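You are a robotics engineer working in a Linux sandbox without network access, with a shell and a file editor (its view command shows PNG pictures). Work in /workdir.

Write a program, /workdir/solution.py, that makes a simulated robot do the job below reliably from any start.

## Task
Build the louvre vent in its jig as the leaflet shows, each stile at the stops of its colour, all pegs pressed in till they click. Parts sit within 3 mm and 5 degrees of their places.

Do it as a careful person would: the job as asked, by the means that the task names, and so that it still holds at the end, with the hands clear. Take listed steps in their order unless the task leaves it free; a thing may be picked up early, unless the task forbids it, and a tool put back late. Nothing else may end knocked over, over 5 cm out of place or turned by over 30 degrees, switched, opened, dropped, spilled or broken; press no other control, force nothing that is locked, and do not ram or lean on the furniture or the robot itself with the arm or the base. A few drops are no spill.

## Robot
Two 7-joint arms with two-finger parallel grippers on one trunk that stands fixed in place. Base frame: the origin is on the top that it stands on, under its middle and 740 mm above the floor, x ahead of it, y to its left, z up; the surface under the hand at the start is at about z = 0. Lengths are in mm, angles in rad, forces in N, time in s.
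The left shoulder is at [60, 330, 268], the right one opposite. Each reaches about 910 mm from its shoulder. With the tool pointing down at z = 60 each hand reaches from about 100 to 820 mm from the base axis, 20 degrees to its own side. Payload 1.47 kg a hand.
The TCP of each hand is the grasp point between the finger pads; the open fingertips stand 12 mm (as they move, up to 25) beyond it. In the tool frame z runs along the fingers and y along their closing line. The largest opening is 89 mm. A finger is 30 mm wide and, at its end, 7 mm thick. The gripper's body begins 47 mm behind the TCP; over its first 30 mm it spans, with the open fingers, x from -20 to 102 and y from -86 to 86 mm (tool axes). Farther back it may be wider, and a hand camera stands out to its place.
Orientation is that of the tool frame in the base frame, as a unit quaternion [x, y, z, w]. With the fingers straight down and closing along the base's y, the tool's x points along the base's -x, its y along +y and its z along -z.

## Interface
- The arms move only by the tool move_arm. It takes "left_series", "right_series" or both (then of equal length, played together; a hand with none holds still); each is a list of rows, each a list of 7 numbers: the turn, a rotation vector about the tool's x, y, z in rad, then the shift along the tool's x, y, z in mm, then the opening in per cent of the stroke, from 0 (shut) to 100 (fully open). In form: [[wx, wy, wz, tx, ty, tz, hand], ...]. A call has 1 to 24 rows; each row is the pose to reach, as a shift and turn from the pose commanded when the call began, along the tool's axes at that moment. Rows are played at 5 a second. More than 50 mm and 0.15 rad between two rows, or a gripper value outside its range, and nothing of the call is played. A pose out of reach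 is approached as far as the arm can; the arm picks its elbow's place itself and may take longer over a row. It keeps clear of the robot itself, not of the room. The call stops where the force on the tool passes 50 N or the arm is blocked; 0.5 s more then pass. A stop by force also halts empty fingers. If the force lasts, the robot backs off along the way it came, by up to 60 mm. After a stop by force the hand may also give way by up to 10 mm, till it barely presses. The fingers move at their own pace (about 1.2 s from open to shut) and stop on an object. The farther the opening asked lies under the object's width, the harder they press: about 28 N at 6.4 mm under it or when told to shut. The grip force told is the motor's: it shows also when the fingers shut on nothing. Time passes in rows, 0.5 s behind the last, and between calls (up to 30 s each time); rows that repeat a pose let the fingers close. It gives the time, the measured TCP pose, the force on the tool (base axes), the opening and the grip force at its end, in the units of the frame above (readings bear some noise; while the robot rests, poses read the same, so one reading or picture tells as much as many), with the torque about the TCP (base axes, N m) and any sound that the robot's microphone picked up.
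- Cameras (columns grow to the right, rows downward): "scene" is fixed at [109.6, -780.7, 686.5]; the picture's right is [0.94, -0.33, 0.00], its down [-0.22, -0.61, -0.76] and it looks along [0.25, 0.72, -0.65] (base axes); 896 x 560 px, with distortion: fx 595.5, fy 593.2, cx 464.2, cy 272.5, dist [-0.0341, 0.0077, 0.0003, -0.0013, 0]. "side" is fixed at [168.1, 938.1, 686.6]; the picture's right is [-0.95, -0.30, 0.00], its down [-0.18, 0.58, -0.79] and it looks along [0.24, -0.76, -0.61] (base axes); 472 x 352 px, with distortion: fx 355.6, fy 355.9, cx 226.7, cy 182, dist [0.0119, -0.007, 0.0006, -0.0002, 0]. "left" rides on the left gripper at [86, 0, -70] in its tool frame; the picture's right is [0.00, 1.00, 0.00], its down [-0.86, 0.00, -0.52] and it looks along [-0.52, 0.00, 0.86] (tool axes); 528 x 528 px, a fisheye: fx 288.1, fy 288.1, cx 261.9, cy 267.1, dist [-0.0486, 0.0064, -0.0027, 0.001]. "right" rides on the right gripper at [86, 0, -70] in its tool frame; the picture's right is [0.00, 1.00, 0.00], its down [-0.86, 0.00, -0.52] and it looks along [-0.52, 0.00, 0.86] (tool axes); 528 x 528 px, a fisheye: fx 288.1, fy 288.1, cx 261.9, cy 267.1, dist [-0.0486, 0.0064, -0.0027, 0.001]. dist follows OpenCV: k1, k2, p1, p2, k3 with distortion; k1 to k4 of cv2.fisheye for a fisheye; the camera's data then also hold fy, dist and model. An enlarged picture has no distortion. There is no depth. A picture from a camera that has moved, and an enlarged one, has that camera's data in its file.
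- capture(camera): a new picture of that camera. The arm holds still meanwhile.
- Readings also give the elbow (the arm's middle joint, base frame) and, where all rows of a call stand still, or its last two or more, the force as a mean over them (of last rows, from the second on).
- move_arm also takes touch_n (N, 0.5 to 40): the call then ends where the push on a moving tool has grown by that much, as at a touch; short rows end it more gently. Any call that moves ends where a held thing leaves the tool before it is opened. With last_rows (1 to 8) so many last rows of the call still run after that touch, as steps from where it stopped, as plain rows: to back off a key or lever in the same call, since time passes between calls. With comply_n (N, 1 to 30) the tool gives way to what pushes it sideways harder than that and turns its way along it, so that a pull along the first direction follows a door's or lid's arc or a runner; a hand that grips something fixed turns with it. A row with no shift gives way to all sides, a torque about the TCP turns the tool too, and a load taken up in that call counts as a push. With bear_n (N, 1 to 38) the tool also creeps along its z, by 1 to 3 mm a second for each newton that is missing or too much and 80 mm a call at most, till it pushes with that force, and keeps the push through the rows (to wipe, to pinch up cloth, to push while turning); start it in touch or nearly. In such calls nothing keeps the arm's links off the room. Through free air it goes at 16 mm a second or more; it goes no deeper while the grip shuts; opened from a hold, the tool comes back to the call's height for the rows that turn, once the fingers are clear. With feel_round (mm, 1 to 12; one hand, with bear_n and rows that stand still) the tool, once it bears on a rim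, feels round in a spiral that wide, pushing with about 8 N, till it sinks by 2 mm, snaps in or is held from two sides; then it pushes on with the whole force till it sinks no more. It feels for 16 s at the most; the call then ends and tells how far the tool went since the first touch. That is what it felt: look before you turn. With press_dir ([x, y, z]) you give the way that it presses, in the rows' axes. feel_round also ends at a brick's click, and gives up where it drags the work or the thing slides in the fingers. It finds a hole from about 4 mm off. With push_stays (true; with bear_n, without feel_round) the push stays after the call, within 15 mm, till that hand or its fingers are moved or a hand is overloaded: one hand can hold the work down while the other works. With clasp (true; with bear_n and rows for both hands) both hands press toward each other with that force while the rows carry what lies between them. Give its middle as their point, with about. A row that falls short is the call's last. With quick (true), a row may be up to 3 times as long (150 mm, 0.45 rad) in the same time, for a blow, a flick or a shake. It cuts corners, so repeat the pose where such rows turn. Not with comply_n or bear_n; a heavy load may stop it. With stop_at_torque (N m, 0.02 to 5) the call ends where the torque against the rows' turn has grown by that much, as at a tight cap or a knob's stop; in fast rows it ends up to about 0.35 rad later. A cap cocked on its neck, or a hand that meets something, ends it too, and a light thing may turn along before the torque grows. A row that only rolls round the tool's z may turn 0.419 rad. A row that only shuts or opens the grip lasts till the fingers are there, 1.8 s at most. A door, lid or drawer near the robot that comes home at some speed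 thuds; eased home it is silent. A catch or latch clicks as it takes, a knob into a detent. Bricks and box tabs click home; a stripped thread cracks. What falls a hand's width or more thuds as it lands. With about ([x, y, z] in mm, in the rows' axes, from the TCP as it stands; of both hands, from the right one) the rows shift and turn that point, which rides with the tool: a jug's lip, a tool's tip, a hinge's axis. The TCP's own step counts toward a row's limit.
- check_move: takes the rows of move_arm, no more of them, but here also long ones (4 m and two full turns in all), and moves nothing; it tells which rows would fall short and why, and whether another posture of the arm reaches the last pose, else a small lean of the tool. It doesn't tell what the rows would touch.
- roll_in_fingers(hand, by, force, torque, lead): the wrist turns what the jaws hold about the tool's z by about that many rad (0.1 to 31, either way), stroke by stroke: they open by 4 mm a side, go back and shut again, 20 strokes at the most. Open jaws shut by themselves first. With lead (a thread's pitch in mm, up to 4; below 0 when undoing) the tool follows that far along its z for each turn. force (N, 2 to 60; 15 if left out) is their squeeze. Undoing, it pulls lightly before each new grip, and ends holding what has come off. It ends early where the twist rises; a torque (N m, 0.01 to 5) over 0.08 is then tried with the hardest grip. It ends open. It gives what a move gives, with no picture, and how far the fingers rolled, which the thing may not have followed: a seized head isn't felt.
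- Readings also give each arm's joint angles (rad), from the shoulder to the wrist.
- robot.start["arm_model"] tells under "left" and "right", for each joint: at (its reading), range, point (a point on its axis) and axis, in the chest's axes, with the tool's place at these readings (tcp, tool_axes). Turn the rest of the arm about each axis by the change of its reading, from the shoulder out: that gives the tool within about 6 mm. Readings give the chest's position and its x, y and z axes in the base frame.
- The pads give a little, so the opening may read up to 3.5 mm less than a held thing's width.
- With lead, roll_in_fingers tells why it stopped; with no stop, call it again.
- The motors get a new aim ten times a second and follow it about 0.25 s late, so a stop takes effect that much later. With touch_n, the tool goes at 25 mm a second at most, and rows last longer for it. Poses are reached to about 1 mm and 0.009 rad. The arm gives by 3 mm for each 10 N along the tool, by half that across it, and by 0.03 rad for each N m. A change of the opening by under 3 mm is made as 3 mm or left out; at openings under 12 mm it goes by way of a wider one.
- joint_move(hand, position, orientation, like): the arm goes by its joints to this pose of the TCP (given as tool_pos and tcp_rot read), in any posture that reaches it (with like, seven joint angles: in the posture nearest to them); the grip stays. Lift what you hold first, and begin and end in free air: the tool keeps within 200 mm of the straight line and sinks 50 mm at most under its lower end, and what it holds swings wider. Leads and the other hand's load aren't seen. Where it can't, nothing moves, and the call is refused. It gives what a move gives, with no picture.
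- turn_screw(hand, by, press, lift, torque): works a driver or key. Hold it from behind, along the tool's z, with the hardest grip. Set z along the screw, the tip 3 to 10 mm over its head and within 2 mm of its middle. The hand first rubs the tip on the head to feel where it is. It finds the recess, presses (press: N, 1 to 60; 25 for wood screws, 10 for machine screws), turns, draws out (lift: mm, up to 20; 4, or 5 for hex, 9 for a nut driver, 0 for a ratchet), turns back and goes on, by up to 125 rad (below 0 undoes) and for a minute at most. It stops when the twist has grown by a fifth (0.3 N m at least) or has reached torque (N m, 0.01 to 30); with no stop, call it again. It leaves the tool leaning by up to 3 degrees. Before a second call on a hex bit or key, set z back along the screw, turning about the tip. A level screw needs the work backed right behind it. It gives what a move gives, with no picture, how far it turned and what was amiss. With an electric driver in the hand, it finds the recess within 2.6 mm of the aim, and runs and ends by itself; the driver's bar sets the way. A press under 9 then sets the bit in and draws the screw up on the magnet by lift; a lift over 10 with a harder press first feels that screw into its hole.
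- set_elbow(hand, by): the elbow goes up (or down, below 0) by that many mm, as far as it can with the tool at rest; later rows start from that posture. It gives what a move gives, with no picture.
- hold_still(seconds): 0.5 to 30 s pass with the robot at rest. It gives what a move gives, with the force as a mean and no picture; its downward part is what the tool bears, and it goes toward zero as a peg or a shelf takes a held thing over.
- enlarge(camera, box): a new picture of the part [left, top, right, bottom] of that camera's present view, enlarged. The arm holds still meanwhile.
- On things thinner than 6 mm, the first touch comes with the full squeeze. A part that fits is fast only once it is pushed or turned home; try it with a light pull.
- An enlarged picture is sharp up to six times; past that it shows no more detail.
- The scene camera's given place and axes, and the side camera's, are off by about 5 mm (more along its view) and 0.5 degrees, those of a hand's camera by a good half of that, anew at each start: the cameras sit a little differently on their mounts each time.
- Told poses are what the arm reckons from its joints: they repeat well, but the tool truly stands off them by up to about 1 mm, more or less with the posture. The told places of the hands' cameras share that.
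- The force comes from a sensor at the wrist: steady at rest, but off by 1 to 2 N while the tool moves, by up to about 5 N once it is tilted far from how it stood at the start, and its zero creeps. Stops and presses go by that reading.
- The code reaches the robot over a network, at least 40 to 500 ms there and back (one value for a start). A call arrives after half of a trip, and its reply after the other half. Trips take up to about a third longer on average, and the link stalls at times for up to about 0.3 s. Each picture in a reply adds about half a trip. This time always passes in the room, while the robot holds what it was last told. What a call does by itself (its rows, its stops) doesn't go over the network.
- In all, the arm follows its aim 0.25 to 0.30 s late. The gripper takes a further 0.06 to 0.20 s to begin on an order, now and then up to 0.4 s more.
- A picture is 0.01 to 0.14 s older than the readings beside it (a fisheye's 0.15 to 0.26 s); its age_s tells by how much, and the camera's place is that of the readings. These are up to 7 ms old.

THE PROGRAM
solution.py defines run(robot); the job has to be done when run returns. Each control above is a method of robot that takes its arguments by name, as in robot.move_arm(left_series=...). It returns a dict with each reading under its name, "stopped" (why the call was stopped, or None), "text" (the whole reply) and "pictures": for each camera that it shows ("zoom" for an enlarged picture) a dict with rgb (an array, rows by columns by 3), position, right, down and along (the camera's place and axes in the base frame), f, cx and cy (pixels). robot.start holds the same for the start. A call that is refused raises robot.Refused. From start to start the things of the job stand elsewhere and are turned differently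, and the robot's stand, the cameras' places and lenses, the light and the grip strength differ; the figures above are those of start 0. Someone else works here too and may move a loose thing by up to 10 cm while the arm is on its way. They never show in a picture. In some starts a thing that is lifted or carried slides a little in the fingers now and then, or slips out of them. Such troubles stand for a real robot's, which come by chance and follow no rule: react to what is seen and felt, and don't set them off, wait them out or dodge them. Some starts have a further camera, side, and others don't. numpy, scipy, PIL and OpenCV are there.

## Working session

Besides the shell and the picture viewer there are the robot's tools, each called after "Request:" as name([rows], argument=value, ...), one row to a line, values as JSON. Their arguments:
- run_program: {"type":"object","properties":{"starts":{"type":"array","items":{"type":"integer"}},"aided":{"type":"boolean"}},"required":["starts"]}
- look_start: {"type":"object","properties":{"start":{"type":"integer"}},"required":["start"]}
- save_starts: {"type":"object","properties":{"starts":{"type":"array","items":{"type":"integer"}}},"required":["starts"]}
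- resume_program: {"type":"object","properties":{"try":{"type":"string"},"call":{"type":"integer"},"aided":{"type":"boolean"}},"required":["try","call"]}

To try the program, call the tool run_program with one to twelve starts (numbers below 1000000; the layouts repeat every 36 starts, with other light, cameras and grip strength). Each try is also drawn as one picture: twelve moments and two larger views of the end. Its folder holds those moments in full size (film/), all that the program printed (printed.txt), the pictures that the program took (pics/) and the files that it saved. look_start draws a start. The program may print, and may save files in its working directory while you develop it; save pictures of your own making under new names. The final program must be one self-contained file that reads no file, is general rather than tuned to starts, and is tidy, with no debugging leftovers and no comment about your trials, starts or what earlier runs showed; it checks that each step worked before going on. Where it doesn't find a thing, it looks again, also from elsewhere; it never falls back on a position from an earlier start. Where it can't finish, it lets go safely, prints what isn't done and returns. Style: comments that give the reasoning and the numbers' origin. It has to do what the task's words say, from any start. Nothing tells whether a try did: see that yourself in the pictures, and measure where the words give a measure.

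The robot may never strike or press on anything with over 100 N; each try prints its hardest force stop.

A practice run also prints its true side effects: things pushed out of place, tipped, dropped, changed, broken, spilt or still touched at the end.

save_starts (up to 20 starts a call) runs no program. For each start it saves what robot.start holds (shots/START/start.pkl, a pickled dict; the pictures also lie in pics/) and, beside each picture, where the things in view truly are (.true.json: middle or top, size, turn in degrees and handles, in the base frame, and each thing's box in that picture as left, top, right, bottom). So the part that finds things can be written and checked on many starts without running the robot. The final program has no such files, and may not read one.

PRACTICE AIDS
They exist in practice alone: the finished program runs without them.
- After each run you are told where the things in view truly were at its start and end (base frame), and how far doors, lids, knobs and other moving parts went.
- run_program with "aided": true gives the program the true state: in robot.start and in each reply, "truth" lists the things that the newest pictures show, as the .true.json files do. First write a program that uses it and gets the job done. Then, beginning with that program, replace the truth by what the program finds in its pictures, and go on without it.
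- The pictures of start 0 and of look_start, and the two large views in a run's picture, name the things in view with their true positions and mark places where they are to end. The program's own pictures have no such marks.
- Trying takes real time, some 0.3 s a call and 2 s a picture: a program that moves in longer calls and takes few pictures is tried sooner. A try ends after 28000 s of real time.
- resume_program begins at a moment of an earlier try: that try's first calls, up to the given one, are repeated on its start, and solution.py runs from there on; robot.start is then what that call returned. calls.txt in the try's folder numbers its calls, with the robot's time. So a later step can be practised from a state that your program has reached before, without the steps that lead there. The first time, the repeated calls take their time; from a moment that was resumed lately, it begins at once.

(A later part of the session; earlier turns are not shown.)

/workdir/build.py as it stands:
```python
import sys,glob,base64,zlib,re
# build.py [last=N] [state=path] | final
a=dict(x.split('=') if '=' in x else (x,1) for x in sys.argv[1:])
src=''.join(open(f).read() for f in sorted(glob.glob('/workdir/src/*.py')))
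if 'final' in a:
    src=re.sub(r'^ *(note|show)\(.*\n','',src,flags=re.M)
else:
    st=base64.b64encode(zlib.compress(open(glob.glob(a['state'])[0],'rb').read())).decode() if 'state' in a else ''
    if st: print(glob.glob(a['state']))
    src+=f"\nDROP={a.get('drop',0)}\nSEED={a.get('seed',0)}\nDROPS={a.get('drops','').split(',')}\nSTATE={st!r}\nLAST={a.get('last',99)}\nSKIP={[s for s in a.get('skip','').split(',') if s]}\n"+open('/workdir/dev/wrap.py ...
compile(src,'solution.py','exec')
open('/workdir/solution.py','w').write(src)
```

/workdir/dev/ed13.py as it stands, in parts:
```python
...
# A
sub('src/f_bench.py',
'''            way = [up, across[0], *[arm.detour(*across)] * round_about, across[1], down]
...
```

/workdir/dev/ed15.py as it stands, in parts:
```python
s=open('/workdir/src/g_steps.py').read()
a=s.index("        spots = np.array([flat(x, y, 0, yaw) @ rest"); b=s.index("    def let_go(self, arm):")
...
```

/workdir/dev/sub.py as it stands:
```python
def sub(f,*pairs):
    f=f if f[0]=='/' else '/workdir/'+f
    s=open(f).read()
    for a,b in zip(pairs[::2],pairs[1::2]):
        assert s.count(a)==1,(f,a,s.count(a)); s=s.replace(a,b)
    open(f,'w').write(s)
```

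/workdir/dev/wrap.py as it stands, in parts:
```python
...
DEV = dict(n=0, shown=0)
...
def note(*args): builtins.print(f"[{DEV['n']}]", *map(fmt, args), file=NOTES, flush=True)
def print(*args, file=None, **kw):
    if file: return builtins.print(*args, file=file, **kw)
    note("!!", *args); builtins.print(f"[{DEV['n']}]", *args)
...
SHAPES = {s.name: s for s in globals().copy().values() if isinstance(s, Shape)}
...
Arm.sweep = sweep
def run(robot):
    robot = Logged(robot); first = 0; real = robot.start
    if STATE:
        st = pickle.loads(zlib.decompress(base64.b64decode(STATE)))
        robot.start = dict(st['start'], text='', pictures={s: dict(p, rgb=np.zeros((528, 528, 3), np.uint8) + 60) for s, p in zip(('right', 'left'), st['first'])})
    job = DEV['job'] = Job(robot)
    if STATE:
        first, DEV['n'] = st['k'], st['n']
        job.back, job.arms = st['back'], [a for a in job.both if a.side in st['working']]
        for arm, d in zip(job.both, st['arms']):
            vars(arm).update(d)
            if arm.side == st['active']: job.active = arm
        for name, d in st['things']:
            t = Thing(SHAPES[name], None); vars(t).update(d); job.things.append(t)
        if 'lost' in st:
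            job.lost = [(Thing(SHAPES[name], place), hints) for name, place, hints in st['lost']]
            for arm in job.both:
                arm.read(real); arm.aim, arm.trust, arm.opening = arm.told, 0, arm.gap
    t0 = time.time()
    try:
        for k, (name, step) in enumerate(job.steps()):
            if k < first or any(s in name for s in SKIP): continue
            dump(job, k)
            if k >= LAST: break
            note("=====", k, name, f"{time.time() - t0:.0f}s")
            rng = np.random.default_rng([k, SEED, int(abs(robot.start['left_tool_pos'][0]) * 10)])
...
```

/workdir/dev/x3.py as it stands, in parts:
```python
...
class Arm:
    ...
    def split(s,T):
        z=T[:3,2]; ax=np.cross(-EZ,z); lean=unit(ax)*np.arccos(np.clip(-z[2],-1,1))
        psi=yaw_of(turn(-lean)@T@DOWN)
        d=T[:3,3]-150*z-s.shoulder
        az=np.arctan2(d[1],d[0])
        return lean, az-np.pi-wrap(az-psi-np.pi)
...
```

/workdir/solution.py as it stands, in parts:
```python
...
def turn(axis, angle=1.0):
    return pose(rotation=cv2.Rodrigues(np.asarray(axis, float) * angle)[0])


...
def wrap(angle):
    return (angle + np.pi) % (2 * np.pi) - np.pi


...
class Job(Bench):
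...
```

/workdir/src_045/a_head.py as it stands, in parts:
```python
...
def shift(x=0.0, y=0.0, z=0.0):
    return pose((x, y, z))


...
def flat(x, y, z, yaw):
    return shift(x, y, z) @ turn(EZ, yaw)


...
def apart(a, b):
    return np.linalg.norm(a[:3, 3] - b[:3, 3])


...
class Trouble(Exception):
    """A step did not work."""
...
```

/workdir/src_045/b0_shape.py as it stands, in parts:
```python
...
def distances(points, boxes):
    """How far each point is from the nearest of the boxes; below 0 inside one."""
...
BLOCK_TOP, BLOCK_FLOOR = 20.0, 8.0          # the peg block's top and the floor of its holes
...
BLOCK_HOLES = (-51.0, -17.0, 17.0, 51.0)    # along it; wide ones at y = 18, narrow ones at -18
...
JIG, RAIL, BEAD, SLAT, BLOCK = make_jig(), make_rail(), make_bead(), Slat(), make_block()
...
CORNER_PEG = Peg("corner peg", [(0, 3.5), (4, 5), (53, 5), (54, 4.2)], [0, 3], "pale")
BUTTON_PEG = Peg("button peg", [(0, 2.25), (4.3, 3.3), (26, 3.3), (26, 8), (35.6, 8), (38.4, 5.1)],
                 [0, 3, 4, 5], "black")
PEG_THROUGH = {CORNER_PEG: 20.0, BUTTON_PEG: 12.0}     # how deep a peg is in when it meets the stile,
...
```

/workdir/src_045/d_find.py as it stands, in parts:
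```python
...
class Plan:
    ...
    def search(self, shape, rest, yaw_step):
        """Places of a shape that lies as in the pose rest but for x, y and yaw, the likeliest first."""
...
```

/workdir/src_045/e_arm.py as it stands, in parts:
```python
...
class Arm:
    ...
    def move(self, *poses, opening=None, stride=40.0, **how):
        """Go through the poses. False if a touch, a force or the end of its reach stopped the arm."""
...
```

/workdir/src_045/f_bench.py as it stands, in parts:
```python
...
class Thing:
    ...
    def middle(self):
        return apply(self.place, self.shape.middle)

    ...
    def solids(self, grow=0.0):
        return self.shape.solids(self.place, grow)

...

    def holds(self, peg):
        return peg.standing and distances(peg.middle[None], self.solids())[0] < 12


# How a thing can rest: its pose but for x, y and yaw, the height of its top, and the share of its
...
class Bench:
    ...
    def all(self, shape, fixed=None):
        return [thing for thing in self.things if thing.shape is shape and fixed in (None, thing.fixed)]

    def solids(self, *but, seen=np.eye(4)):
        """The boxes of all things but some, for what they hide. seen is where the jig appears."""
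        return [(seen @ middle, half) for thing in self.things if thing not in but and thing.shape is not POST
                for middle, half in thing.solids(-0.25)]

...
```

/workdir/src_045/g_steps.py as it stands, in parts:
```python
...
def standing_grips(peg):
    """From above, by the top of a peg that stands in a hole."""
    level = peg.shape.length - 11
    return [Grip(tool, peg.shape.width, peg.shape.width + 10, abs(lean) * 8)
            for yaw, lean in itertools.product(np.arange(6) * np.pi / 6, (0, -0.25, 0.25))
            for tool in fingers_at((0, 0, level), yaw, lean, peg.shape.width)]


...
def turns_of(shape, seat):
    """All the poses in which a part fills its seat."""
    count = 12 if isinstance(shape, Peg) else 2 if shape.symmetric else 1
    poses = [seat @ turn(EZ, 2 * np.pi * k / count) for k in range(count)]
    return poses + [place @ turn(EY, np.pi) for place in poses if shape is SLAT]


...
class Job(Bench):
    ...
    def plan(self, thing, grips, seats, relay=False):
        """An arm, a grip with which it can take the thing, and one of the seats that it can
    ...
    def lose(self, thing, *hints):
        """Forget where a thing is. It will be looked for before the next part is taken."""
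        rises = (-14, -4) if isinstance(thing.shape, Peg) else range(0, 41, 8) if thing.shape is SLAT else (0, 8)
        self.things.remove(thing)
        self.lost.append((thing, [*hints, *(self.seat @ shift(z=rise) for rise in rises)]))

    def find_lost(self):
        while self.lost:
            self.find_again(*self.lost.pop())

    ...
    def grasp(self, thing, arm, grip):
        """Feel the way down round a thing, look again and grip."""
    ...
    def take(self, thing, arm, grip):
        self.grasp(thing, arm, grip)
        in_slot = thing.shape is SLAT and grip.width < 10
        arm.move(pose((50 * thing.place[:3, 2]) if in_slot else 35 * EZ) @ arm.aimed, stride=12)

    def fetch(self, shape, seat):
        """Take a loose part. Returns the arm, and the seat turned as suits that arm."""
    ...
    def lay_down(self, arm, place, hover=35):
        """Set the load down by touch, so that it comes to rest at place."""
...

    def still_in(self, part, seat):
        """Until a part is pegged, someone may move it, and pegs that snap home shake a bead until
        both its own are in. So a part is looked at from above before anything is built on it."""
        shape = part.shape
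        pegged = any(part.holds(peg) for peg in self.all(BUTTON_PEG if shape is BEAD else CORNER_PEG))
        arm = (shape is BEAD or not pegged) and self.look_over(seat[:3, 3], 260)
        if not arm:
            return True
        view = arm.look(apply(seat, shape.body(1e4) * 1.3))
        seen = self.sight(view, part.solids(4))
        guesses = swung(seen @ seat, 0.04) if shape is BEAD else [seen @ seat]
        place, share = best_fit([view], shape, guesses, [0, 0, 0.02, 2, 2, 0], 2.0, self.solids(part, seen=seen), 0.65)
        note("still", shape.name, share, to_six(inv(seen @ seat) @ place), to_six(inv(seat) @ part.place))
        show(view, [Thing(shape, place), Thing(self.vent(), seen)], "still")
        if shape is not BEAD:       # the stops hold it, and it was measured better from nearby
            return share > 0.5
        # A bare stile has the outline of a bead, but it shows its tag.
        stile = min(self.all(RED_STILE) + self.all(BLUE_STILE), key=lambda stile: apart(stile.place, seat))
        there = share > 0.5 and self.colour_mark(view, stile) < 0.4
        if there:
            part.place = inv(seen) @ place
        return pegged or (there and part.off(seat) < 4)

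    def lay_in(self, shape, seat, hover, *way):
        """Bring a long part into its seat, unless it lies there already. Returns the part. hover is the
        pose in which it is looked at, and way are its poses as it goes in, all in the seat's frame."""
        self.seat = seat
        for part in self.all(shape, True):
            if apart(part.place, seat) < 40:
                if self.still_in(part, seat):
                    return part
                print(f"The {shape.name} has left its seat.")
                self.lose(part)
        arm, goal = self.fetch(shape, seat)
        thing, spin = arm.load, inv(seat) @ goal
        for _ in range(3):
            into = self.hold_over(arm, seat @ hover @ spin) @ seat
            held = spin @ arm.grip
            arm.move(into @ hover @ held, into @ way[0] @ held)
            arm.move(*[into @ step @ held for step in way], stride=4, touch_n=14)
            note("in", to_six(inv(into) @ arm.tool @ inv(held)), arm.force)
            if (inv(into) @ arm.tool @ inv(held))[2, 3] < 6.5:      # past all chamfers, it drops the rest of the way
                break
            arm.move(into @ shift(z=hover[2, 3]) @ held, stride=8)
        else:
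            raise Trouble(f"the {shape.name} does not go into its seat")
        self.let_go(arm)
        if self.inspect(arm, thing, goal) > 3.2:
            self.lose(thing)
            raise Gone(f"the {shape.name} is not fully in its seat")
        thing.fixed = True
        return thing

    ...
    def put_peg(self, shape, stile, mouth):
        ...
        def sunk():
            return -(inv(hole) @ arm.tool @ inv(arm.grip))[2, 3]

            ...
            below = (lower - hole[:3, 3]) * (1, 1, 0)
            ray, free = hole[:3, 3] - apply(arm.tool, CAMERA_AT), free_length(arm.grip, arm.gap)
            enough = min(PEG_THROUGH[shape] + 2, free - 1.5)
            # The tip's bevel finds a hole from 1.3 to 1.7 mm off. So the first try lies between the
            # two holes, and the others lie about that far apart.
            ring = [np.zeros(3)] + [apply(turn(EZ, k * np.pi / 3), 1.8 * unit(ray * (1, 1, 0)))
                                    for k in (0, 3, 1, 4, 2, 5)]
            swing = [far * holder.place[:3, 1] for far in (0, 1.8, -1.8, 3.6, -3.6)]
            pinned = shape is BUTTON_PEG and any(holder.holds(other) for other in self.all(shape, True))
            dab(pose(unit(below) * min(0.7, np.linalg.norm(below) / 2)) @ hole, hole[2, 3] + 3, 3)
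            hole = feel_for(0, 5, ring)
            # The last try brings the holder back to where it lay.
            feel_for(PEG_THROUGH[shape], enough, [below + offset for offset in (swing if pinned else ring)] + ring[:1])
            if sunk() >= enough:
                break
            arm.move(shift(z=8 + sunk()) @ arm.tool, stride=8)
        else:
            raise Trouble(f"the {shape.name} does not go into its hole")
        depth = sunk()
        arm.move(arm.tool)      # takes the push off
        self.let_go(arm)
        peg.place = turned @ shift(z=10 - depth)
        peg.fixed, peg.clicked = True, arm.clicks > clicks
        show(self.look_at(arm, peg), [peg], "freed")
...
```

```bash
cd /workdir && for r in 037 040 043; do for d in runs/${r}_start*; do echo -n "$d: "; grep "!!" $d/notes.txt | grep -v " end " | sed 's/!! //' | cut -c1-70 | head -3 | tr '\n' '|'; echo; done; done | cut -c1-230
```

```text
runs/037_start38: [121] red stile: the red stile did not come between the fingers|[280] slat 2: the slat does not go into its grooves|[814] button peg: the button peg had to be drawn into the open|
runs/037_start42: 
runs/037_start45: [145] blue stile: the blue stile slipped out of the fingers|[175] blue stile: the blue stile had to be turned over|[722] button peg: the button peg slipped out of the fingers|
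runs/037_start46: 
runs/037_start47: [332] slat 5: the slat is not fully in its grooves|[377] slat 5: the slat is not fully in its grooves|[401] slat 5: the slat is not in the fingers as it was|
runs/037_start50: [145] blue stile: the blue stile slipped out of the fingers|[176] blue stile: the blue stile had to be drawn into the open|[204] blue stile: the blue stile had to be turned over|
runs/037_start51: 
runs/037_start52: [330] slat 2: no hand can bring the slat to its place|[330] slat 2: no hand can bring the slat to its place|[338] slat 2: no hand can bring the slat to its place|
runs/037_start53: [146] blue stile: the blue stile slipped out of the fingers|[171] blue stile: the blue stile did not come between the fingers|[200] blue stile: the blue stile had to be turned over|
runs/037_start54: 
runs/037_start55: [252] slat 3: the slat is not in the fingers as it was|[315] slat 4: the slat was not gripped|[560] slat 4: the slat is not where it was seen|
runs/037_start73: [686] button peg: the button peg did not click|[691] button peg: the button peg is not where it was seen|[718] button peg: the button peg was not gripped|
runs/040_start47: [71] find the leaflet: the leaflet was not found|
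runs/040_start52: [566] cover bead: the cover bead did not come between the fingers|
runs/040_start55: [101] red stile: the red stile did not come between the fingers|[120] red stile: the red stile slipped out of the fingers|[143] red stile: the red stile slipped out of the fingers|
runs/040_start72: [160] blue stile: the blue stile slipped out of the fingers|[442] rail: the rail slipped out of the fingers|
runs/040_start75: [121] red stile: the red stile is not where it was seen|
runs/040_start77: 
runs/040_start79: [124] red stile: the red stile did not come between the fingers|[270] slat 3: the slat slipped out of the fingers|[734] button peg: the button peg slipped out of the fingers|
runs/040_start80: [636] button peg: the button peg was not gripped|[707] button peg: the button peg slipped out of the fingers|
runs/040_start83: [128] blue stile: the blue stile slipped out of the fingers|[146] blue stile: the blue stile had to be drawn into the open|[165] blue stile: the blue stile slipped out of the fingers|
runs/040_start84: 
runs/040_start88: [268] slat 3: the slat did not come between the fingers|[410] rail: the rail did not come between the fingers|
runs/040_start91: [370] rail: the rail slipped out of the fingers|[396] rail: the rail had to be turned over|[423] rail: the rail had to be turned over|
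runs/043_start119: 
runs/043_start127: [390] rail: the rail slipped out of the fingers|[677] button peg: the button peg did not click|
runs/043_start74: [459] corner peg: the corner peg slipped out of the fingers|[829] button peg: the button peg had to be drawn into the open|
runs/043_start76: [147] blue stile: the blue stile did not come between the fingers|[726] button peg: the button peg had to be drawn into the open|[745] button peg: the button peg had to be drawn into the open|
runs/043_start78: [125] red stile: the red stile slipped out of the fingers|[365] slat 5: the slat slipped out of the fingers|[455] rail: the rail slipped out of the fingers|
runs/043_start81: 
runs/043_start82: [328] slat 4: the slat slipped out of the fingers|[398] slat 5: the slat slipped out of the fingers|
runs/043_start85: [168] blue stile: the blue stile did not come between the fingers|
runs/043_start86: [199] slat 2: the slat slipped out of the fingers|
runs/043_start87: 
runs/043_start89: [709] button peg: it found no way there; nothing moved|
runs/043_start90: 
```

```bash
cd /workdir && cat dev/tr.py; grep -n "=====" runs/043_start90/notes.txt | tail -12 | cut -c1-60; python3 dev/jumps.py 2>/dev/null | cut -c1-150 | tail -40
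```

```text
import sys,ast
run,name=sys.argv[1:3]; lo,hi=(int(a) for a in sys.argv[3:5]) if len(sys.argv)>3 else (0,10**6)
last=[]
for l in open(f'/workdir/runs/{run}/truth.txt'):
    n,rest=l.split(' ',1)
    cur=[tuple(round(float(v)) for v in c) for k,c in eval(rest.replace('np.float64','')) if name in k]
    new=[c for c in cur if all(max(abs(a-b) for a,b in zip(c,o))>1 for o in last)]
    if new and lo<=int(n)<=hi: print(n,new)
    last=(last+new)[-12:]
218:[567] ===== 20 corner peg 1029s
221:[585] ===== 21 cover bead 1065s
232:[607] ===== 22 cover bead 1104s
243:[632] ===== 23 button peg 1148s
255:[678] ===== 24 button peg 1261s
258:[685] ===== 25 button peg 1290s
270:[730] ===== 26 button peg 1404s
273:[737] ===== 27 button peg 1424s
292:[785] ===== 28 button peg 1540s
295:[792] ===== 29 button peg 1561s
307:[818] ===== 30 button peg 1621s
310:[836] ===== ALL DONE
/030_start40 140 179 s blue-marked  [ 422. -267.   20.] [ 468. -288.   20.] gap 46.4 46.8 dist 92.0 43.0
/033_start36 452 680 s lapped rail [ 366. -413.   20.] [ 429. -439.   20.] gap 43.5 43.5 dist 102.0 43.0
/033_start37 138 194 s blue-marked  [ 347. -257.   20.] [ 300. -281.   20.] gap 46.1 46.1 dist 93.0 42.0
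/033_start38 428 702 s louvre slat [366.  49.  38.] [365. -21.  35.] gap 44.3 14.0 dist 122.0 93.0
/033_start38 428 702 s louvre slat [364.  87.  37.] [365. -21.  35.] gap 44.3 14.0 dist 146.0 125.0
/033_start39 426 548 s lapped rail [ 396. -431.   20.] [ 475. -438.   20.] gap 44.4 44.4 dist 102.0 43.0
/033_start43 430 630 s lapped rail [ 284. -416.   20.] [ 352. -450.   20.] gap 43.7 44.0 dist 103.0 47.0
/037_start38 120 141 s red-marked s [ 330. -199.   20.] [ 379. -227.   20.] gap 46.4 46.4 dist 91.0 42.0
/037_start53 146 214 s lapped rail [ 346. -314.   20.] [ 347. -345.   20.] gap 32.1 0.0 dist 85.0 165.0
/040_start52 565 835 s cover bead [224. 466.   6.] [171. 459.   6.] gap 45.5 46.0 dist 91.0 30.0
/040_start55 99 118 s red-marked s [ 321. -526.   20.] [ 254. -527.   20.] gap 46.4 46.4 dist 126.0 71.0
/040_start75 120 166 s red-marked s [ 291. -184.   20.] [ 236. -209.   20.] gap 45.6 45.6 dist 131.0 93.0
/040_start79 123 146 s red-marked s [ 321. -176.   20.] [ 349. -187.   20.] gap 46.4 46.4 dist 91.0 43.0
/040_start88 409 601 s lapped rail [ 269. -262.   20.] [ 325. -289.   20.] gap 43.9 43.9 dist 107.0 48.0
/043_start76 146 169 s blue-marked  [ 422. -267.   20.] [ 369. -209.   20.] gap 46.5 46.5 dist 91.0 35.0
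/043_start85 166 221 s blue-marked  [ 358. -245.   20.] [ 379. -182.   20.] gap 46.3 46.3 dist 93.0 23.0
/043_start90 728 1063 s cover bead [456.  14.  58.] [542.  47.   6.] gap 15.6 22.8 dist 177.0 177.0
```

```bash
cd /workdir && cat > /tmp/e1.py <<'E'
import sys; sys.path.insert(0,'dev')
from sub import sub
sub('src/g_steps.py',
'''        """Until a part is pegged, someone may move it, and pegs that snap home shake a bead until
        both its own are in. So a part is looked at from above before anything is built on it."""
        shape = part.shape
        pegged = any(part.holds(peg) for peg in self.all(BUTTON_PEG if shape is BEAD else CORNER_PEG))
''',
'''        """Until a peg has clicked in a part, it may get moved, and pegs that snap home shake a bead until
        both its own are in. So a part is looked at from above before anything is built on it."""
        shape, pegged = part.shape, any(peg.clicked for peg in self.pegs_in(part))
''',
'''    def still_in(self, part, seat):
''',
'''    def pegs_in(self, part):
        pegs = self.all(BUTTON_PEG if part.shape is BEAD else CORNER_PEG)
        return [peg for peg in pegs if peg.standing and distances(peg.middle[None], part.solids())[0] < 12]

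    def draw_out(self, peg):
        """Take a peg that is in a part's way back to a free hole of the block."""
        holes = [block.place @ shift(x, 18 if peg.shape is CORNER_PEG else -18, BLOCK_FLOOR)
                 for block, x in itertools.product(self.all(BLOCK), BLOCK_HOLES)]
        for hole in holes:
            choice = (all(apart(hole, other.place) > 10 for other in self.things)
                      and self.plan(peg, standing_grips(peg), turns_of(peg.shape, hole)))
            if choice:
                peg.fixed = False
                self.take(peg, *choice[:2])
                self.lay_down(choice[0], choice[2])
                return
        raise Trouble(f"no hand can take the {peg.shape.name} out of the way")

    def still_in(self, part, seat):
''',
'''                self.lose(part)
        arm, goal = self.fetch(shape, seat)
''',
'''                self.lose(part)
        self.find_lost()
        for peg in self.pegs_in(Thing(shape, seat)):        # it is put in anew when its turn to be pressed comes
            self.draw_out(peg)
        arm, goal = self.fetch(shape, seat)
''',
'''            pinned = shape is BUTTON_PEG and any(holder.holds(other) for other in self.all(shape, True))
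''',
'''            pinned = shape is BUTTON_PEG and any(other.fixed for other in self.pegs_in(holder))
''',
'''            if sunk() >= enough:
                break
''',
'''            # A peg that is through a rail would lift it if it were drawn out. It is eased in later.
            if sunk() >= (enough if shape is BUTTON_PEG else min(enough, PEG_THROUGH[shape] - 5)):
                break
''')
sub('src/f_bench.py',
'''
    def holds(self, peg):
        return peg.standing and distances(peg.middle[None], self.solids())[0] < 12
''','')
E
python3 /tmp/e1.py; grep -n "holds(" src/*.py; cat dev/sub.py; cat dev/lint.py | head -30
```

```text
def sub(f,*pairs):
    f=f if f[0]=='/' else '/workdir/'+f
    s=open(f).read()
    for a,b in zip(pairs[::2],pairs[1::2]):
        assert s.count(a)==1,(f,a,s.count(a)); s=s.replace(a,b)
    open(f,'w').write(s)
import ast,re,sys,collections
src=open('/workdir/solution.py').read(); tree=ast.parse(src)
# locals that are stored but never loaded
for f in ast.walk(tree):
    if isinstance(f,(ast.FunctionDef,)):
        st={n.id for n in ast.walk(f) if isinstance(n,ast.Name) and isinstance(n.ctx,ast.Store)}|{a.arg for a in f.args.args}
        ld={n.id for n in ast.walk(f) if isinstance(n,ast.Name) and isinstance(n.ctx,ast.Load)}
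        un=st-ld-{'_','self'}
        if un: print('unused in',f.name,f.lineno,un)
words=collections.Counter(re.findall(r'\w+',src))
for n in ast.walk(tree):
    if isinstance(n,(ast.FunctionDef,ast.ClassDef)) and words[n.name]<2: print('unused def',n.name)
    if isinstance(n,ast.Attribute) and isinstance(n.ctx,ast.Store) and not any(isinstance(m,ast.Attribute) and m.attr==n.attr and isinstance(m.ctx,ast.Load) for m in ast.walk(tree)): print('unused attr',n.attr)
for n in tree.body:
    if isinstance(n,ast.Assign):
        for t in ast.walk(n.targets[0]):
            if isinstance(t,ast.Name) and words[t.id]<2: print('unused const',t.id)
L=src.split('\n'); print(len(L),'lines; longest',max(map(len,L)),'over 125:',sum(len(l)>125 for l in L),'over 120:',sum(len(l)>120 for l in L))
for i,l in enumerate(L):
    if re.search(r'\bnote\(|\bshow\(|truth|\bopen\(',l): print(i+1,l)
    m=re.search(r'(#|""").*\b(start|starts|trial|trials|run|runs|tried|tries|practice)\b',l)
    if m: print(i+1,l.strip()[:170])
```

```bash
cd /workdir && ls runs/045_start21/pics | awk -F_ '$1>=485 && $1<=560' | grep png | tr '\n' ' '; ls runs/045_start21/film
```

```text
495_zoom.png 497_zoom.png 505_zoom.png 545_zoom.png 557_zoom.png 00_0s.png
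01_51s.png
02_87s.png
03_142s.png
04_228s.png
05_316s.png
06_486s.png
07_638s.png
08_789s.png
09_972s.png
10_1137s.png
11_1359s.png
```

```bash
cd /workdir && python3 - <<'E'
import sys; sys.path.insert(0,'dev')
from sub import sub
sub('dev/wrap.py',
'''            job.lost = [(Thing(SHAPES[name], place), hints) for name, place, hints in st['lost']]
            for arm''',
'''            job.lost = [(Thing(SHAPES[name], place), hints) for name, place, hints in st['lost']]
        if 'lost' in st or OPT.get('reread'):
            for arm''',
'''def run(robot):
''',
'''_hold = Job.hold_over
def hold_over(self, arm, hover, holder=None, doubt=False):
    seen = _hold(self, arm, hover, holder, doubt)
    if 'tilt' in OPT and arm.load.shape is CORNER_PEG and DEV.get('tilted') != DEV['k']:
        DEV['tilted'] = DEV['k']; a = np.radians(float(OPT['tilt'])) * (-1) ** DEV['k']
        arm.grip = turn(arm.grip[:3, 1], a) @ arm.grip; note("TILTED", np.degrees(a))
    return seen
Job.hold_over = hold_over
def run(robot):
''')
sub('build.py', '''src+=f"\\nDROP=''', '''src+=f"\\nOPT={ {k:v for k,v in a.items() if k!='state'} }\\nDROP=''')
E
python3 build.py 'state=runs/046_start21/state14*' reread=1 last=21 && tail -c 600 solution.py | head -3; grep -n "^OPT" solution.py
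```

```text
['runs/046_start21/state14_443.pkl']
{time.time() - t0:.0f}s")
            rng = np.random.default_rng([k, SEED, int(abs(robot.start['left_tool_pos'][0]) * 10)])
            DEV['drop'] = rng.uniform(0.05, 0.95) if rng.random() < DROP and any(s in name for s in DROPS) else None
2518:OPT={'reread': '1', 'last': '21'}
```

Request:
resume_program(try="045_start21", call=501, aided=true)

```text
start 21: the program ran to its end; ended at 1414 s after 429 calls; force stops 0; side effects: louvre rail is still touched; picture: runs/047_start21/film.png
truly, at the start (base frame, mm): red-marked stile middle [355.0, -149.0, 20.0], turned -2.0 degrees; lapped rail middle [420.0, -289.0, 20.0], turned 100.0 degrees; cover bead middle [294.0, 465.0, 6.0], turned 0.0 degrees; blue-marked stile middle [325.0, -206.0, 20.0], turned 0.0 degrees; lapped rail middle [446.0, -379.0, 20.0], turned 79.0 degrees; cover bead middle [189.0, 564.0, 6.0], turned 2.0 degrees; louvre slat middle [262.0, 388.0, 30.0], turned 67.0 degrees; louvre slat middle [258.0, 359.0, 30.0], turned 67.0 degrees; louvre slat middle [253.0, 329.0, 30.0], turned 67.0 degrees; louvre slat middle [248.0, 300.0, 30.0], turned 67.0 degrees; louvre slat middle [244.0, 270.0, 30.0], turned 67.0 degrees; corner peg middle [399.0, 386.0, 35.0], turned -94.0 degrees; button peg middle [452.0, 408.0, 6.0], turned 127.0 degrees; corner peg middle [397.0, 352.0, 35.0], turned -94.0 degrees; button peg middle [603.0, 318.0, 6.0], turned -53.0 degrees; corner peg middle [394.0, 318.0, 35.0], turned -94.0 degrees
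truly, at the end (base frame, mm): red-marked stile middle [224.0, 53.0, 37.0], turned -90.0 degrees; lapped rail middle [315.0, -53.0, 72.0], turned 90.0 degrees; cover bead middle [294.0, 465.0, 6.0], turned 0.0 degrees; blue-marked stile middle [406.0, 55.0, 37.0], turned -90.0 degrees; lapped rail middle [315.0, 171.0, 32.0], turned 90.0 degrees; cover bead middle [189.0, 564.0, 6.0], turned 2.0 degrees; louvre slat middle [315.0, -18.0, 41.0], turned 91.0 degrees; louvre slat middle [316.0, 18.0, 39.0], turned 91.0 degrees; louvre slat middle [316.0, 54.0, 38.0], turned 91.0 degrees; louvre slat middle [316.0, 90.0, 36.0], turned 91.0 degrees; louvre slat middle [316.0, 126.0, 35.0], turned 91.0 degrees; corner peg middle [400.0, 384.0, 35.0], turned -92.0 degrees; button peg middle [452.0, 408.0, 6.0], turned 127.0 degrees; corner peg middle [399.0, 350.0, 35.0], turned -92.0 degrees; button peg middle [603.0, 318.0, 6.0], turned -53.0 degrees; corner peg middle [333.0, 327.0, 5.0], turned -95.0 degrees
[449] The rail has left its seat.
[497] corner peg: the rail had to be turned over
[536] corner peg: the rail does not go into its seat
[572] corner peg: the rail does not go into its seat
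[621] corner peg: the rail does not go into its seat
[657] corner peg: the rail does not go into its seat
[705] corner peg: the rail does not go into its seat
[740] corner peg: the rail does not go into its seat
[788] corner peg: the rail does not go into its seat
[825] corner peg: the rail does not go into its seat
[872] corner peg: the rail does not go into its seat
[872] Traceback (most recent call last):
  File "solution.py", line 2637, in run
    (job.attempt(name, step) if hasattr(job, 'attempt') else step())
     ~~~~~~~~~~~^^^^^^^^^^^^
  File "solution.py", line 2456, in attempt
    raise Stuck("it failed ten times")
<run_path>.Stuck: it failed ten times

[872] end 14 corner peg 886s cpu 143s
```

View /workdir/runs/047_start21/film.png

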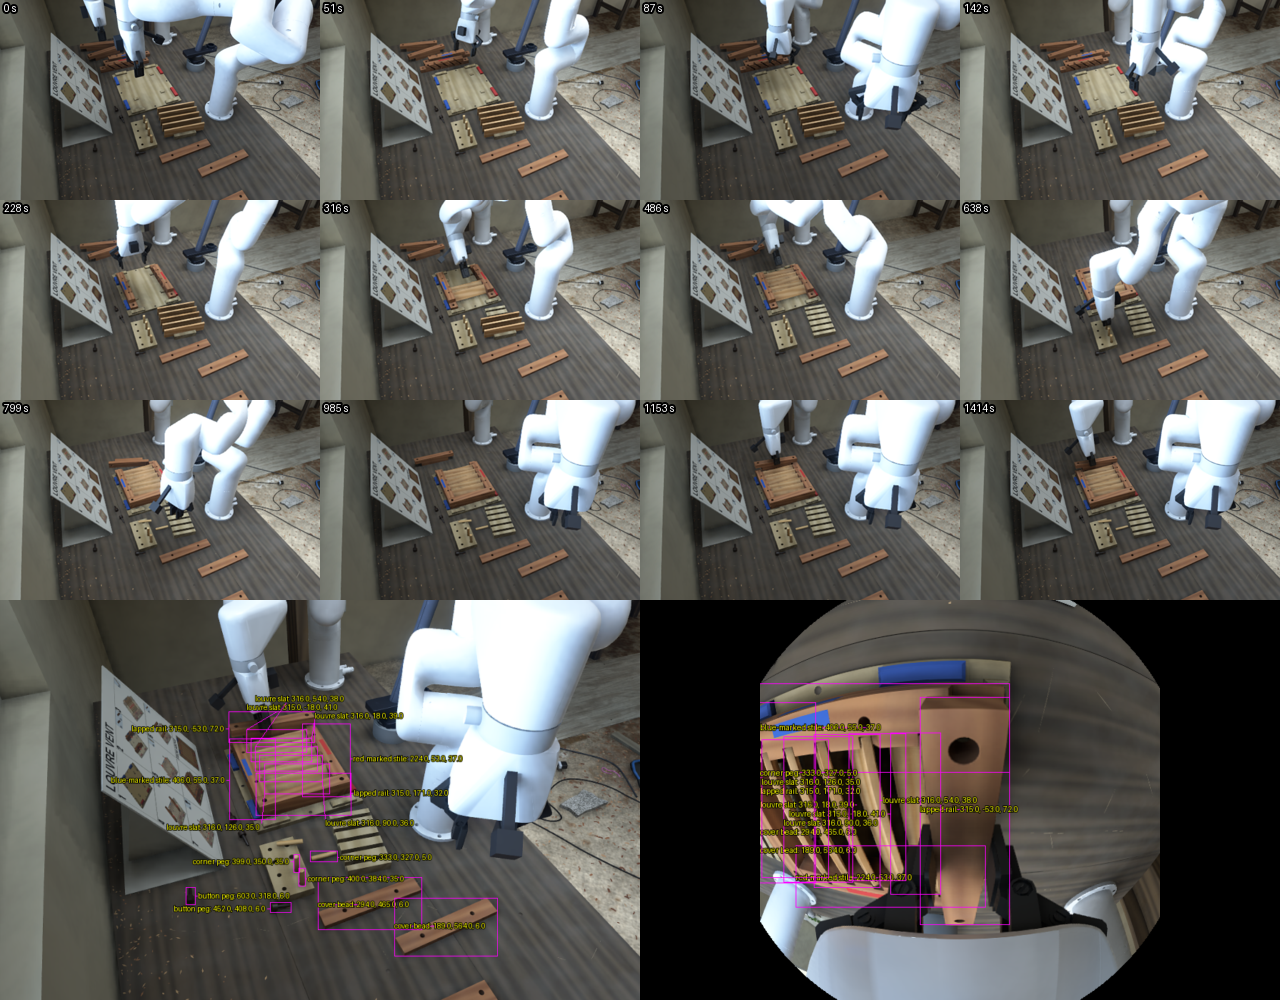

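```bash
cd /workdir && grep -v "cand\|fallen" runs/047_start21/notes.txt | head -50 | cut -c1-170; python3 dev/tr.py 047_start21 stile 440 540; python3 dev/tr.py 047_start21 "corner peg" 440 540
```

```text
[443] ===== 14 corner peg 0s
[449] still rail 0.48 <[-0.  -0.  -0.2] [-3.6  0.9  0. ]> <[0.3 0.  0. ] [ 0.9 -0.4 -1.1]>
[449] !! The rail has left its seat.
[459] take <[-127.3  127.3    0. ] [-0.  -0.  67.9]> (np.float64(10.0), np.float64(20.0), 0, 0)
[462] confirm corner peg left 0.68 <[ 4.2 -0.1 -0. ] [-2.1  0.4  1.4]>
[464] confirm corner peg left 0.71 <[-2.2 -0.1 -0. ] [ 0.7 -0.7 -1.9]>
[479] take <[  -0.   127.3 -127.3] [-0.  29.9 20. ]> (np.float64(40.0), np.float64(54.0), np.float64(0.0), 0)
[486] confirm rail right 0.80 <[ 0. -0.  0.] [-0.3  0.6  0.3]>
[486]       true-est take [ 0.3  1.1 -0.7]
[488] confirm rail right 0.62 <[-0.2 -0.   0.2] [-0.1 -0.   0.1]>
[488]       true-est take [ 0.2  1.  -0.7]
[497] !! corner peg: the rail had to be turned over
[510] take <[  0. 180.   0.] [-0.   0.  51.7]> (np.float64(30.0), np.float64(44.0), np.float64(0.0), 0)
[513] confirm rail right 0.86 <[-0.3 -0.1 -0.1] [ 0.1  0.2 -0.7]>
[513]       true-est take [-1.   1.4  0.5]
[515] confirm rail right 0.79 <[-0.1 -0.1 -0.1] [ 0.1  0.1 -0.1]>
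[515]       true-est take [-1.   1.5  0.6]
[521] held 0.83 <[-0.5 -1.  -0.5] [0.6 1.1 0.3]>
[521]       true-est held [-0.7  1.   0.4]
[523] in <[-0.2  4.5 -0.1] [-1.8 -1.9 32.9]> [-0.4 -0.9  1.4]
[527] held 0.78 <[ 0.1 -1.5  0. ] [ 2.4 -0.2  5.9]>
[527]       true-est held [-0.2  1.5  1. ]
[529] in <[0.1 4.5 0.1] [-3.7 -1.4 37.5]> [ 0.3  0.2 -1.1]
[533] held 0.78 <[-0.1 -1.7  0.1] [1.4 0.3 4.3]>
[533]       true-est held [-0.4  1.2  1.1]
[535] in <[0.2 4.2 0.2] [-0.2 -0.4 33.8]> [ 0.2 -0.2 -1.1]
[536] !! corner peg: the rail does not go into its seat
[546] take <[  0. 180.   0.] [22.5  0.  51.7]> (np.float64(30.0), np.float64(44.0), np.float64(0.75), 0)
[549] confirm rail right 0.93 <[ 0.   0.1 -0.3] [ 1.1 -0.7  0.3]>
[549]       true-est take [-0.5  0.9  0. ]
[551] confirm rail right 0.88 <[ 0.  -0.1 -0. ] [ 0.1 -0.  -0.4]>
[551]       true-est take [-0.5  0.9  0.5]
[557] held 0.86 <[-0.5 -1.6 -0.3] [ 0.9  1.1 -0.8]>
[557]       true-est held [-0.4  1.2  1. ]
[559] in <[0.3 0.2 0.2] [ 2.9  0.2 19.6]> [-0.2  1.1  1.9]
[563] held 0.77 <[-0.  -2.2  0. ] [ 4.3  0.2 13.7]>
[563]       true-est held [-1.1  0.8  1. ]
[565] in <[ 0.3  3.7 -0.1] [-2.7 -0.4 30.1]> [-0.7 -1.4  1.9]
[569] held 0.78 <[0.1 1.5 0. ] [-0.6 -0.3  1. ]>
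[569]       true-est held [-0.8  1.4  1. ]
[571] in <[ 0.   3.9 -0.1] [-2.8 -1.8 31.6]> [ 2.9  0.1 -0.4]
[572] !! corner peg: the rail does not go into its seat
[589] take <[  0. 180.   0.] [-0.   0.  51.7]> (np.float64(30.0), np.float64(44.0), np.float64(0.0), 0)
[599] confirm rail left 0.89 <[0.1 0.2 0.2] [0.8 0.4 0.1]>
[599]       true-est take [ 0.3  1.1 -0.4]
[601] confirm rail left 0.84 <[ 0.1 -0.1 -0.1] [ 0.1 -0.1 -0.2]>
[601]       true-est take [ 0.4  1.  -0.3]
[606] held 0.85 <[-0.4 -1.4 -0.2] [ 0.9  0.8 -0.2]>
[606]       true-est held [0.1 0.9 0.2]
[608] in <[ 0.1  0.2 -0.3] [ 2.5 -2.1 20.2]> [ 0.   1.4 -0.7]
444 [(224, 64, 32), (406, 65, 32)]
466 [(224, 60, 50), (407, 63, 45)]
468 [(224, 47, 37), (406, 51, 37)]
523 [(406, 53, 37)]
529 [(224, 49, 37)]
444 [(399, 386, 35), (397, 352, 35), (333, 327, 5)]
471 [(400, 384, 35), (399, 350, 35)]
```

```bash
cd /workdir && grep -h "\] still" runs/04[3-6]_start*/notes.txt | grep -v true-est | awk '{print $3,$4,$5}' | sed 's/ <.*//' | awk '{n=$1; v=$NF; a[n]=a[n]" "v} END{for(k in a) print k":"a[k]}' | python3 -c "
import sys,numpy as np
for l in sys.stdin:
    k,v=l.split(':'); v=np.sort(np.array(v.split(),float)); print(k,len(v),v[:8],np.median(v))"
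grep -h "\] still [rb]" runs/04[3-6]_start*/notes.txt | python3 -c "
import sys,re,numpy as np
o=[]
for l in sys.stdin:
    m=re.search(r'<\[(.*?)\] \[(.*?)\]>',l); o.append(np.linalg.norm(np.array(m[2].split(),float)))
print(np.sort(o)[-8:])"
python3 - <<'E'
import sys; sys.path.insert(0,'dev')
from sub import sub
sub('src/g_steps.py',
'''                peg.fixed = False
                self.take(peg, *choice[:2])
                self.lay_down(choice[0], choice[2])
                return
''',
'''                arm, grip, hole = choice
                peg.fixed = False
                self.grasp(peg, arm, grip)
                # Pulled straight, it would lift the frame. Twisted to and fro, it lets the frame sink off it.
                arm.move(*[peg.place @ flat(0, 0, k, 0.6 * (-1) ** k) @ arm.grip for k in range(15)])
                arm.move(shift(z=30) @ arm.aimed, stride=12)
                return self.lay_down(arm, hole)
''')
E
python3 build.py 'state=runs/046_start21/state14*' reread=1 last=21
```

```text
red 1 [0.76] 0.76
rail 2 [0.75 0.87] 0.81
cover 2 [0.58 0.7 ] 0.6399999999999999
blue 1 [0.79] 0.79
[0.5        0.90553851 0.92195445 1.40356688]
['runs/046_start21/state14_443.pkl']
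```

Request:
resume_program(try="045_start21", call=501, aided=true)

```text
start 21: the program ran to its end; ended at 1205 s after 273 calls; force stops 0; side effects: none; picture: runs/048_start21/film.png
truly, at the start (base frame, mm): red-marked stile middle [355.0, -149.0, 20.0], turned -2.0 degrees; lapped rail middle [420.0, -289.0, 20.0], turned 100.0 degrees; cover bead middle [294.0, 465.0, 6.0], turned 0.0 degrees; blue-marked stile middle [325.0, -206.0, 20.0], turned 0.0 degrees; lapped rail middle [446.0, -379.0, 20.0], turned 79.0 degrees; cover bead middle [189.0, 564.0, 6.0], turned 2.0 degrees; louvre slat middle [262.0, 388.0, 30.0], turned 67.0 degrees; louvre slat middle [258.0, 359.0, 30.0], turned 67.0 degrees; louvre slat middle [253.0, 329.0, 30.0], turned 67.0 degrees; louvre slat middle [248.0, 300.0, 30.0], turned 67.0 degrees; louvre slat middle [244.0, 270.0, 30.0], turned 67.0 degrees; corner peg middle [399.0, 386.0, 35.0], turned -94.0 degrees; button peg middle [452.0, 408.0, 6.0], turned 127.0 degrees; corner peg middle [397.0, 352.0, 35.0], turned -94.0 degrees; button peg middle [603.0, 318.0, 6.0], turned -53.0 degrees; corner peg middle [394.0, 318.0, 35.0], turned -94.0 degrees
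truly, at the end (base frame, mm): red-marked stile middle [224.0, 66.0, 32.0], turned -90.0 degrees; lapped rail middle [315.0, -51.0, 32.0], turned 90.0 degrees; cover bead middle [294.0, 465.0, 6.0], turned 0.0 degrees; blue-marked stile middle [406.0, 66.0, 32.0], turned -90.0 degrees; lapped rail middle [314.0, 183.0, 32.0], turned 90.0 degrees; cover bead middle [189.0, 564.0, 6.0], turned 2.0 degrees; louvre slat middle [316.0, -7.0, 33.0], turned 90.0 degrees; louvre slat middle [316.0, 29.0, 33.0], turned 90.0 degrees; louvre slat middle [315.0, 65.0, 33.0], turned 90.0 degrees; louvre slat middle [316.0, 101.0, 33.0], turned 90.0 degrees; louvre slat middle [316.0, 137.0, 33.0], turned 90.0 degrees; corner peg middle [224.0, -51.0, 43.0], turned -149.0 degrees; button peg middle [452.0, 408.0, 6.0], turned 127.0 degrees; corner peg middle [405.0, 183.0, 43.0], turned -118.0 degrees; button peg middle [603.0, 318.0, 6.0], turned -53.0 degrees; corner peg middle [223.0, 183.0, 43.0], turned 60.0 degrees
[449] The rail has left its seat.
[504] corner peg: the rail had to be turned over
[575] corner peg: the corner peg is not where it was seen
[716] end 21 cover bead 628s cpu 111s
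```

```bash
cd /workdir && grep -v "cand\|fallen\|confirm\|est take\|take <" runs/048_start21/notes.txt | cut -c1-170 | head -70; python3 dev/tr.py 048_start21 stile 440 720; python3 dev/tr.py 048_start21 "corner peg" 440 720;  sed -n '/^46[3-9] /p;/^47[0-6] /p' runs/048_start21/log.txt | cut -c1-150
```

```text
[443] ===== 14 corner peg 0s
[449] still rail 0.43 <[-0.  -0.   0.1] [-2.2  1.6 -0. ]> <[0.3 0.  0. ] [ 0.9 -0.4 -1.1]>
[449] !! The rail has left its seat.
[504] !! corner peg: the rail had to be turned over
[528] held 0.81 <[-0.4  0.1 -0.3] [0.3 0.8 0.3]>
[528]       true-est held [-0.7  1.1  0.3]
[530] in <[ 0.3  0.2 -0.1] [0.5 0.2 0.5]> [-3.5 -2.5  6.8]
[535]       true-est inspect [-0.6  0.4  0.4]
[535] inspect rail 0.88 <[-0.4 -0.  -0.1] [-0.8  0.4 -0.9]> 1.57
[558] held 0.62 <[ 1.3 -0.1 -0. ] [-1.4  0.7 -0.7]>
[558] holder 0.72 <[-0.  0.  0.] [ 0.1 -0.1 -0. ]>
[560] in 42.76 <[-0.1  0.2 -0. ] [ -0.3  -0.1 -25.8]> [-0.1  1.7  0.5] [-0.25  0.24  0.  ]
[564] ===== 15 corner peg 370s
[569] still rail 0.73 <[ 0.  -0.  -0.1] [ 1.5 -0.1 -0. ]> <[  0.6  -0.2 180. ] [ 0.2  0.  -1.5]>
[569]       true-est still [ 0.   0.9 -1.5]
[575] !! corner peg: the corner peg is not where it was seen
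[580] still rail 0.74 <[-0.  -0.  -0.2] [ 0.6 -0.  -0. ]> <[  0.6  -0.2 180. ] [ 0.2  0.  -1.5]>
[580]       true-est still [ 0.5  0.9 -1.9]
[589] hole -51.00 18 0.35 0.16
[589] hole -51.00 -18 0.44 0.10
[589] hole -17.00 18 0.30 0.12
[589] hole -17.00 -18 0.43 0.10
[589] hole 17.00 18 0.74 0.17
[589] hole 17.00 -18 0.43 0.10
[589] hole 51.00 18 0.54 0.20
[589] hole 51.00 -18 0.42 0.07
[596] close [ 16.66 260.58   2.69] 0.73
[596]       true-est close [1.7 2.1 1.9]
[628] held 0.83 <[-0.4 -0.6 -0. ] [ 0.8  0.4 -0. ]>
[628] holder 0.81 <[-0.   0.   0.3] [-0.3 -0.2  0.1]>
[628]       true-est held [ 2.5 -1.7  0.5]
[630] in 27.35 <[-0.1 -0.3 -0.1] [  1.3  -0.8 -27. ]> [-0.4  1.2  5.2] [-0.05  0.18  0.  ]
[634]       true-est freed [1.  0.3 1.4]
[634] ===== 16 corner peg 469s
[638] still rail 0.65 <[-0.  -0.  -0.2] [ 0.8 -0.5  0. ]> <[  0.6  -0.2 180. ] [ 0.2  0.  -1.5]>
[638]       true-est still [ 1.3  0.9 -1.2]
[652] held 0.62 <[ 0.8 -0.7 -0. ] [-0.4 -0.1  2.1]>
[652] holder 0.73 <[-0.   0.   0.4] [0.8 0.1 0.1]>
[652]       true-est held [ 0.7  0.7 -0.5]
[654] in 42.55 <[-0.  0. -0.] [  0.2  -0.3 -22.8]> [ 0.6  1.3 -2. ] [ 0.03 -0.1   0.  ]
[658]       true-est freed [-1.2  2.  -7.1]
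[658] ===== 17 corner peg 505s
[663] still rail 0.77 <[ 0.   0.  -0.7] [1.  1.4 0. ]> <[  0.   -0.6 179.9] [ 0.8 -0.4 -0.9]>
[663]       true-est still [ 0.8 -0.5  0.1]
[680] held 0.68 <[-0.7 -0.3  0. ] [-0.8 -2.8  1.9]>
[680] holder 0.84 <[-0.  -0.   0.2] [-0.2 -0.3  0.1]>
[680]       true-est held [ 0.5  1.5 -1.6]
[682] in 40.23 <[-0.2  0.1  0.4] [  0.1  -0.8 -23.5]> [ 0.6  0.8 -2.5] [-0.16  0.4   0.  ]
[686]       true-est freed [-0.1  1.3 -5.7]
[691] touch <[ 0.  -0.5  0.2] [-0.3  1.  -5.7]> [0.2 1.5 0.1]
[692] press <[ 0.5 -0.1  0.1] [2.6 0.7 0.3]> [-0.9  3.6 22.3] 1
[693] ===== 18 corner peg 575s
[698] touch <[-0.1 -0.   0. ] [  0.3  -0.2 -10.1]> [0.  1.5 0.1]
[699] press <[ 0.4  0.2 -0.1] [2.1 0.8 0.5]> [-0.7  3.3 21.9] 1
[700] ===== 19 corner peg 590s
[706] touch <[-0.   0.4 -0. ] [ -0.7  -0.1 -10.3]> [0.4 1.7 0. ]
[707] press <[-0.1  0.4  0.1] [-0.2  1.5 -0.2]> [-0.2  3.1 21.8] 1
[708] ===== 20 corner peg 608s
[714] touch <[ 0.2  0.  -0. ] [-0.6  0.4 -5.4]> [0.2 1.5 0.4]
[715] press <[-0.4  0.1  0.1] [0.2 2.4 1.2]> [-2.1  1.9 22. ] 1
[716] !! end 21 cover bead 628s cpu 111s
444 [(224, 64, 32), (406, 65, 32)]
531 [(224, 66, 32)]
444 [(399, 386, 35), (397, 352, 35), (333, 327, 5)]
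605 [(332, 326, 40)]
607 [(391, 432, 56)]
608 [(433, 506, 41)]
609 [(433, 506, 5)]
623 [(353, 390, 102)]
624 [(310, 322, 78)]
625 [(268, 251, 82)]
627 [(226, 181, 87)]
629 [(226, 181, 84)]
630 [(225, 182, 53)]
631 [(399, 386, 35)]
632 [(396, 352, 35)]
648 [(396, 351, 70)]
650 [(406, 198, 114)]
651 [(407, 181, 87)]
653 [(406, 184, 78)]
654 [(405, 183, 52)]
656 [(405, 183, 50)]
674 [(399, 385, 71)]
676 [(341, 238, 130)]
677 [(284, 92, 131)]
678 [(227, -54, 130)]
679 [(226, -54, 87), (224, 182, 53)]
681 [(224, -50, 79)]
682 [(224, -51, 52)]
684 [(224, -51, 50)]
692 [(225, -52, 43)]
707 [(224, 182, 43)]
715 [(406, 182, 43)]
463 move_arm left {'left_series': 4, 'touch_n': 6} 2.7s 767.3 [225.1 -58.2  94. ] [-0.1  1.   0. ] 19.9 [ 0.45  0.13  0.72  2.33 -0.11  0.79  0.2 ] No
464 enlarge None {'camera': 'left', 'box': [192, 250, 337, 396]} 0.8s
465 move_arm left {'left_series': 1} 2.9s 769.4 [225.  -58.3  93.9] [-0.2  1.3  0.2] 10.1 [ 0.45  0.13  0.72  2.33 -0.11  0.79  0.2 ] None {'left_mean
466 move_arm left {'left_series': 24} 23.3s 775.0 [225.5 -57.8  95.3] [-0.6  2.3  0.3] 10.1 [ 0.48  0.13  0.69  2.33 -0.1   0.79  0.36] None
467 move_arm left {'left_series': 24} 20.5s 780.6 [226.7 -58.1  97.6] [1.3 2.  0.2] 10.1 [ 0.51  0.12  0.66  2.33 -0.09  0.79  0.56] None
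468 move_arm left {'left_series': 24} 15.3s 786.2 [226.4 -58.5  99.8] [0.2 1.2 0.1] 10.1 [ 0.53  0.11  0.64  2.33 -0.07  0.8   0.77] None
469 move_arm left {'left_series': 24} 12.0s 791.9 [226.2 -58.7 101.7] [0.  1.2 0.1] 10.1 [ 0.53  0.11  0.64  2.32 -0.07  0.81  0.55] None
470 move_arm left {'left_series': 24} 12.6s 797.5 [225.5 -58.5 104.2] [0.  1.3 0.2] 10.1 [ 0.52  0.1   0.65  2.32 -0.08  0.81  0.34] None
471 move_arm left {'left_series': 24} 11.7s 803.1 [225.1 -58.7 106.2] [-0.1  1.1  0. ] 10.1 [ 0.52  0.1   0.65  2.31 -0.07  0.83  0.12] None
472 move_arm left {'left_series': 16} 8.8s 807.1 [226.2 -57.8 108.2] [-0.3  1.3  0.3] 10.1 [ 0.55  0.08  0.61  2.32 -0.04  0.82  0.75] None
473 move_arm left {'left_series': 3} 2.1s 808.5 [226.2 -58.4 137.5] [0.2 1.2 0.2] 10.1 [0.55 0.02 0.62 2.29 0.01 0.91 0.71] None
474 check_move left {'left_series': 3} 3.8s every row is in reach
475 move_arm left {'left_series': 7} 2.2s 815.1 [326.6 147.3 170.2] [-0.2  0.7  0.3] 10.1 [ 0.26 -0.42  0.33  2.6   0.16  0.99  0.25] None
476 move_arm left {'left_series': 4} 2.2s 817.5 [393.1 282.6 169.9] [-0.1  1.2  0.5] 10.1 [ 0.05 -0.37  0.08  2.58  0.04  0.95  0.03] None
```

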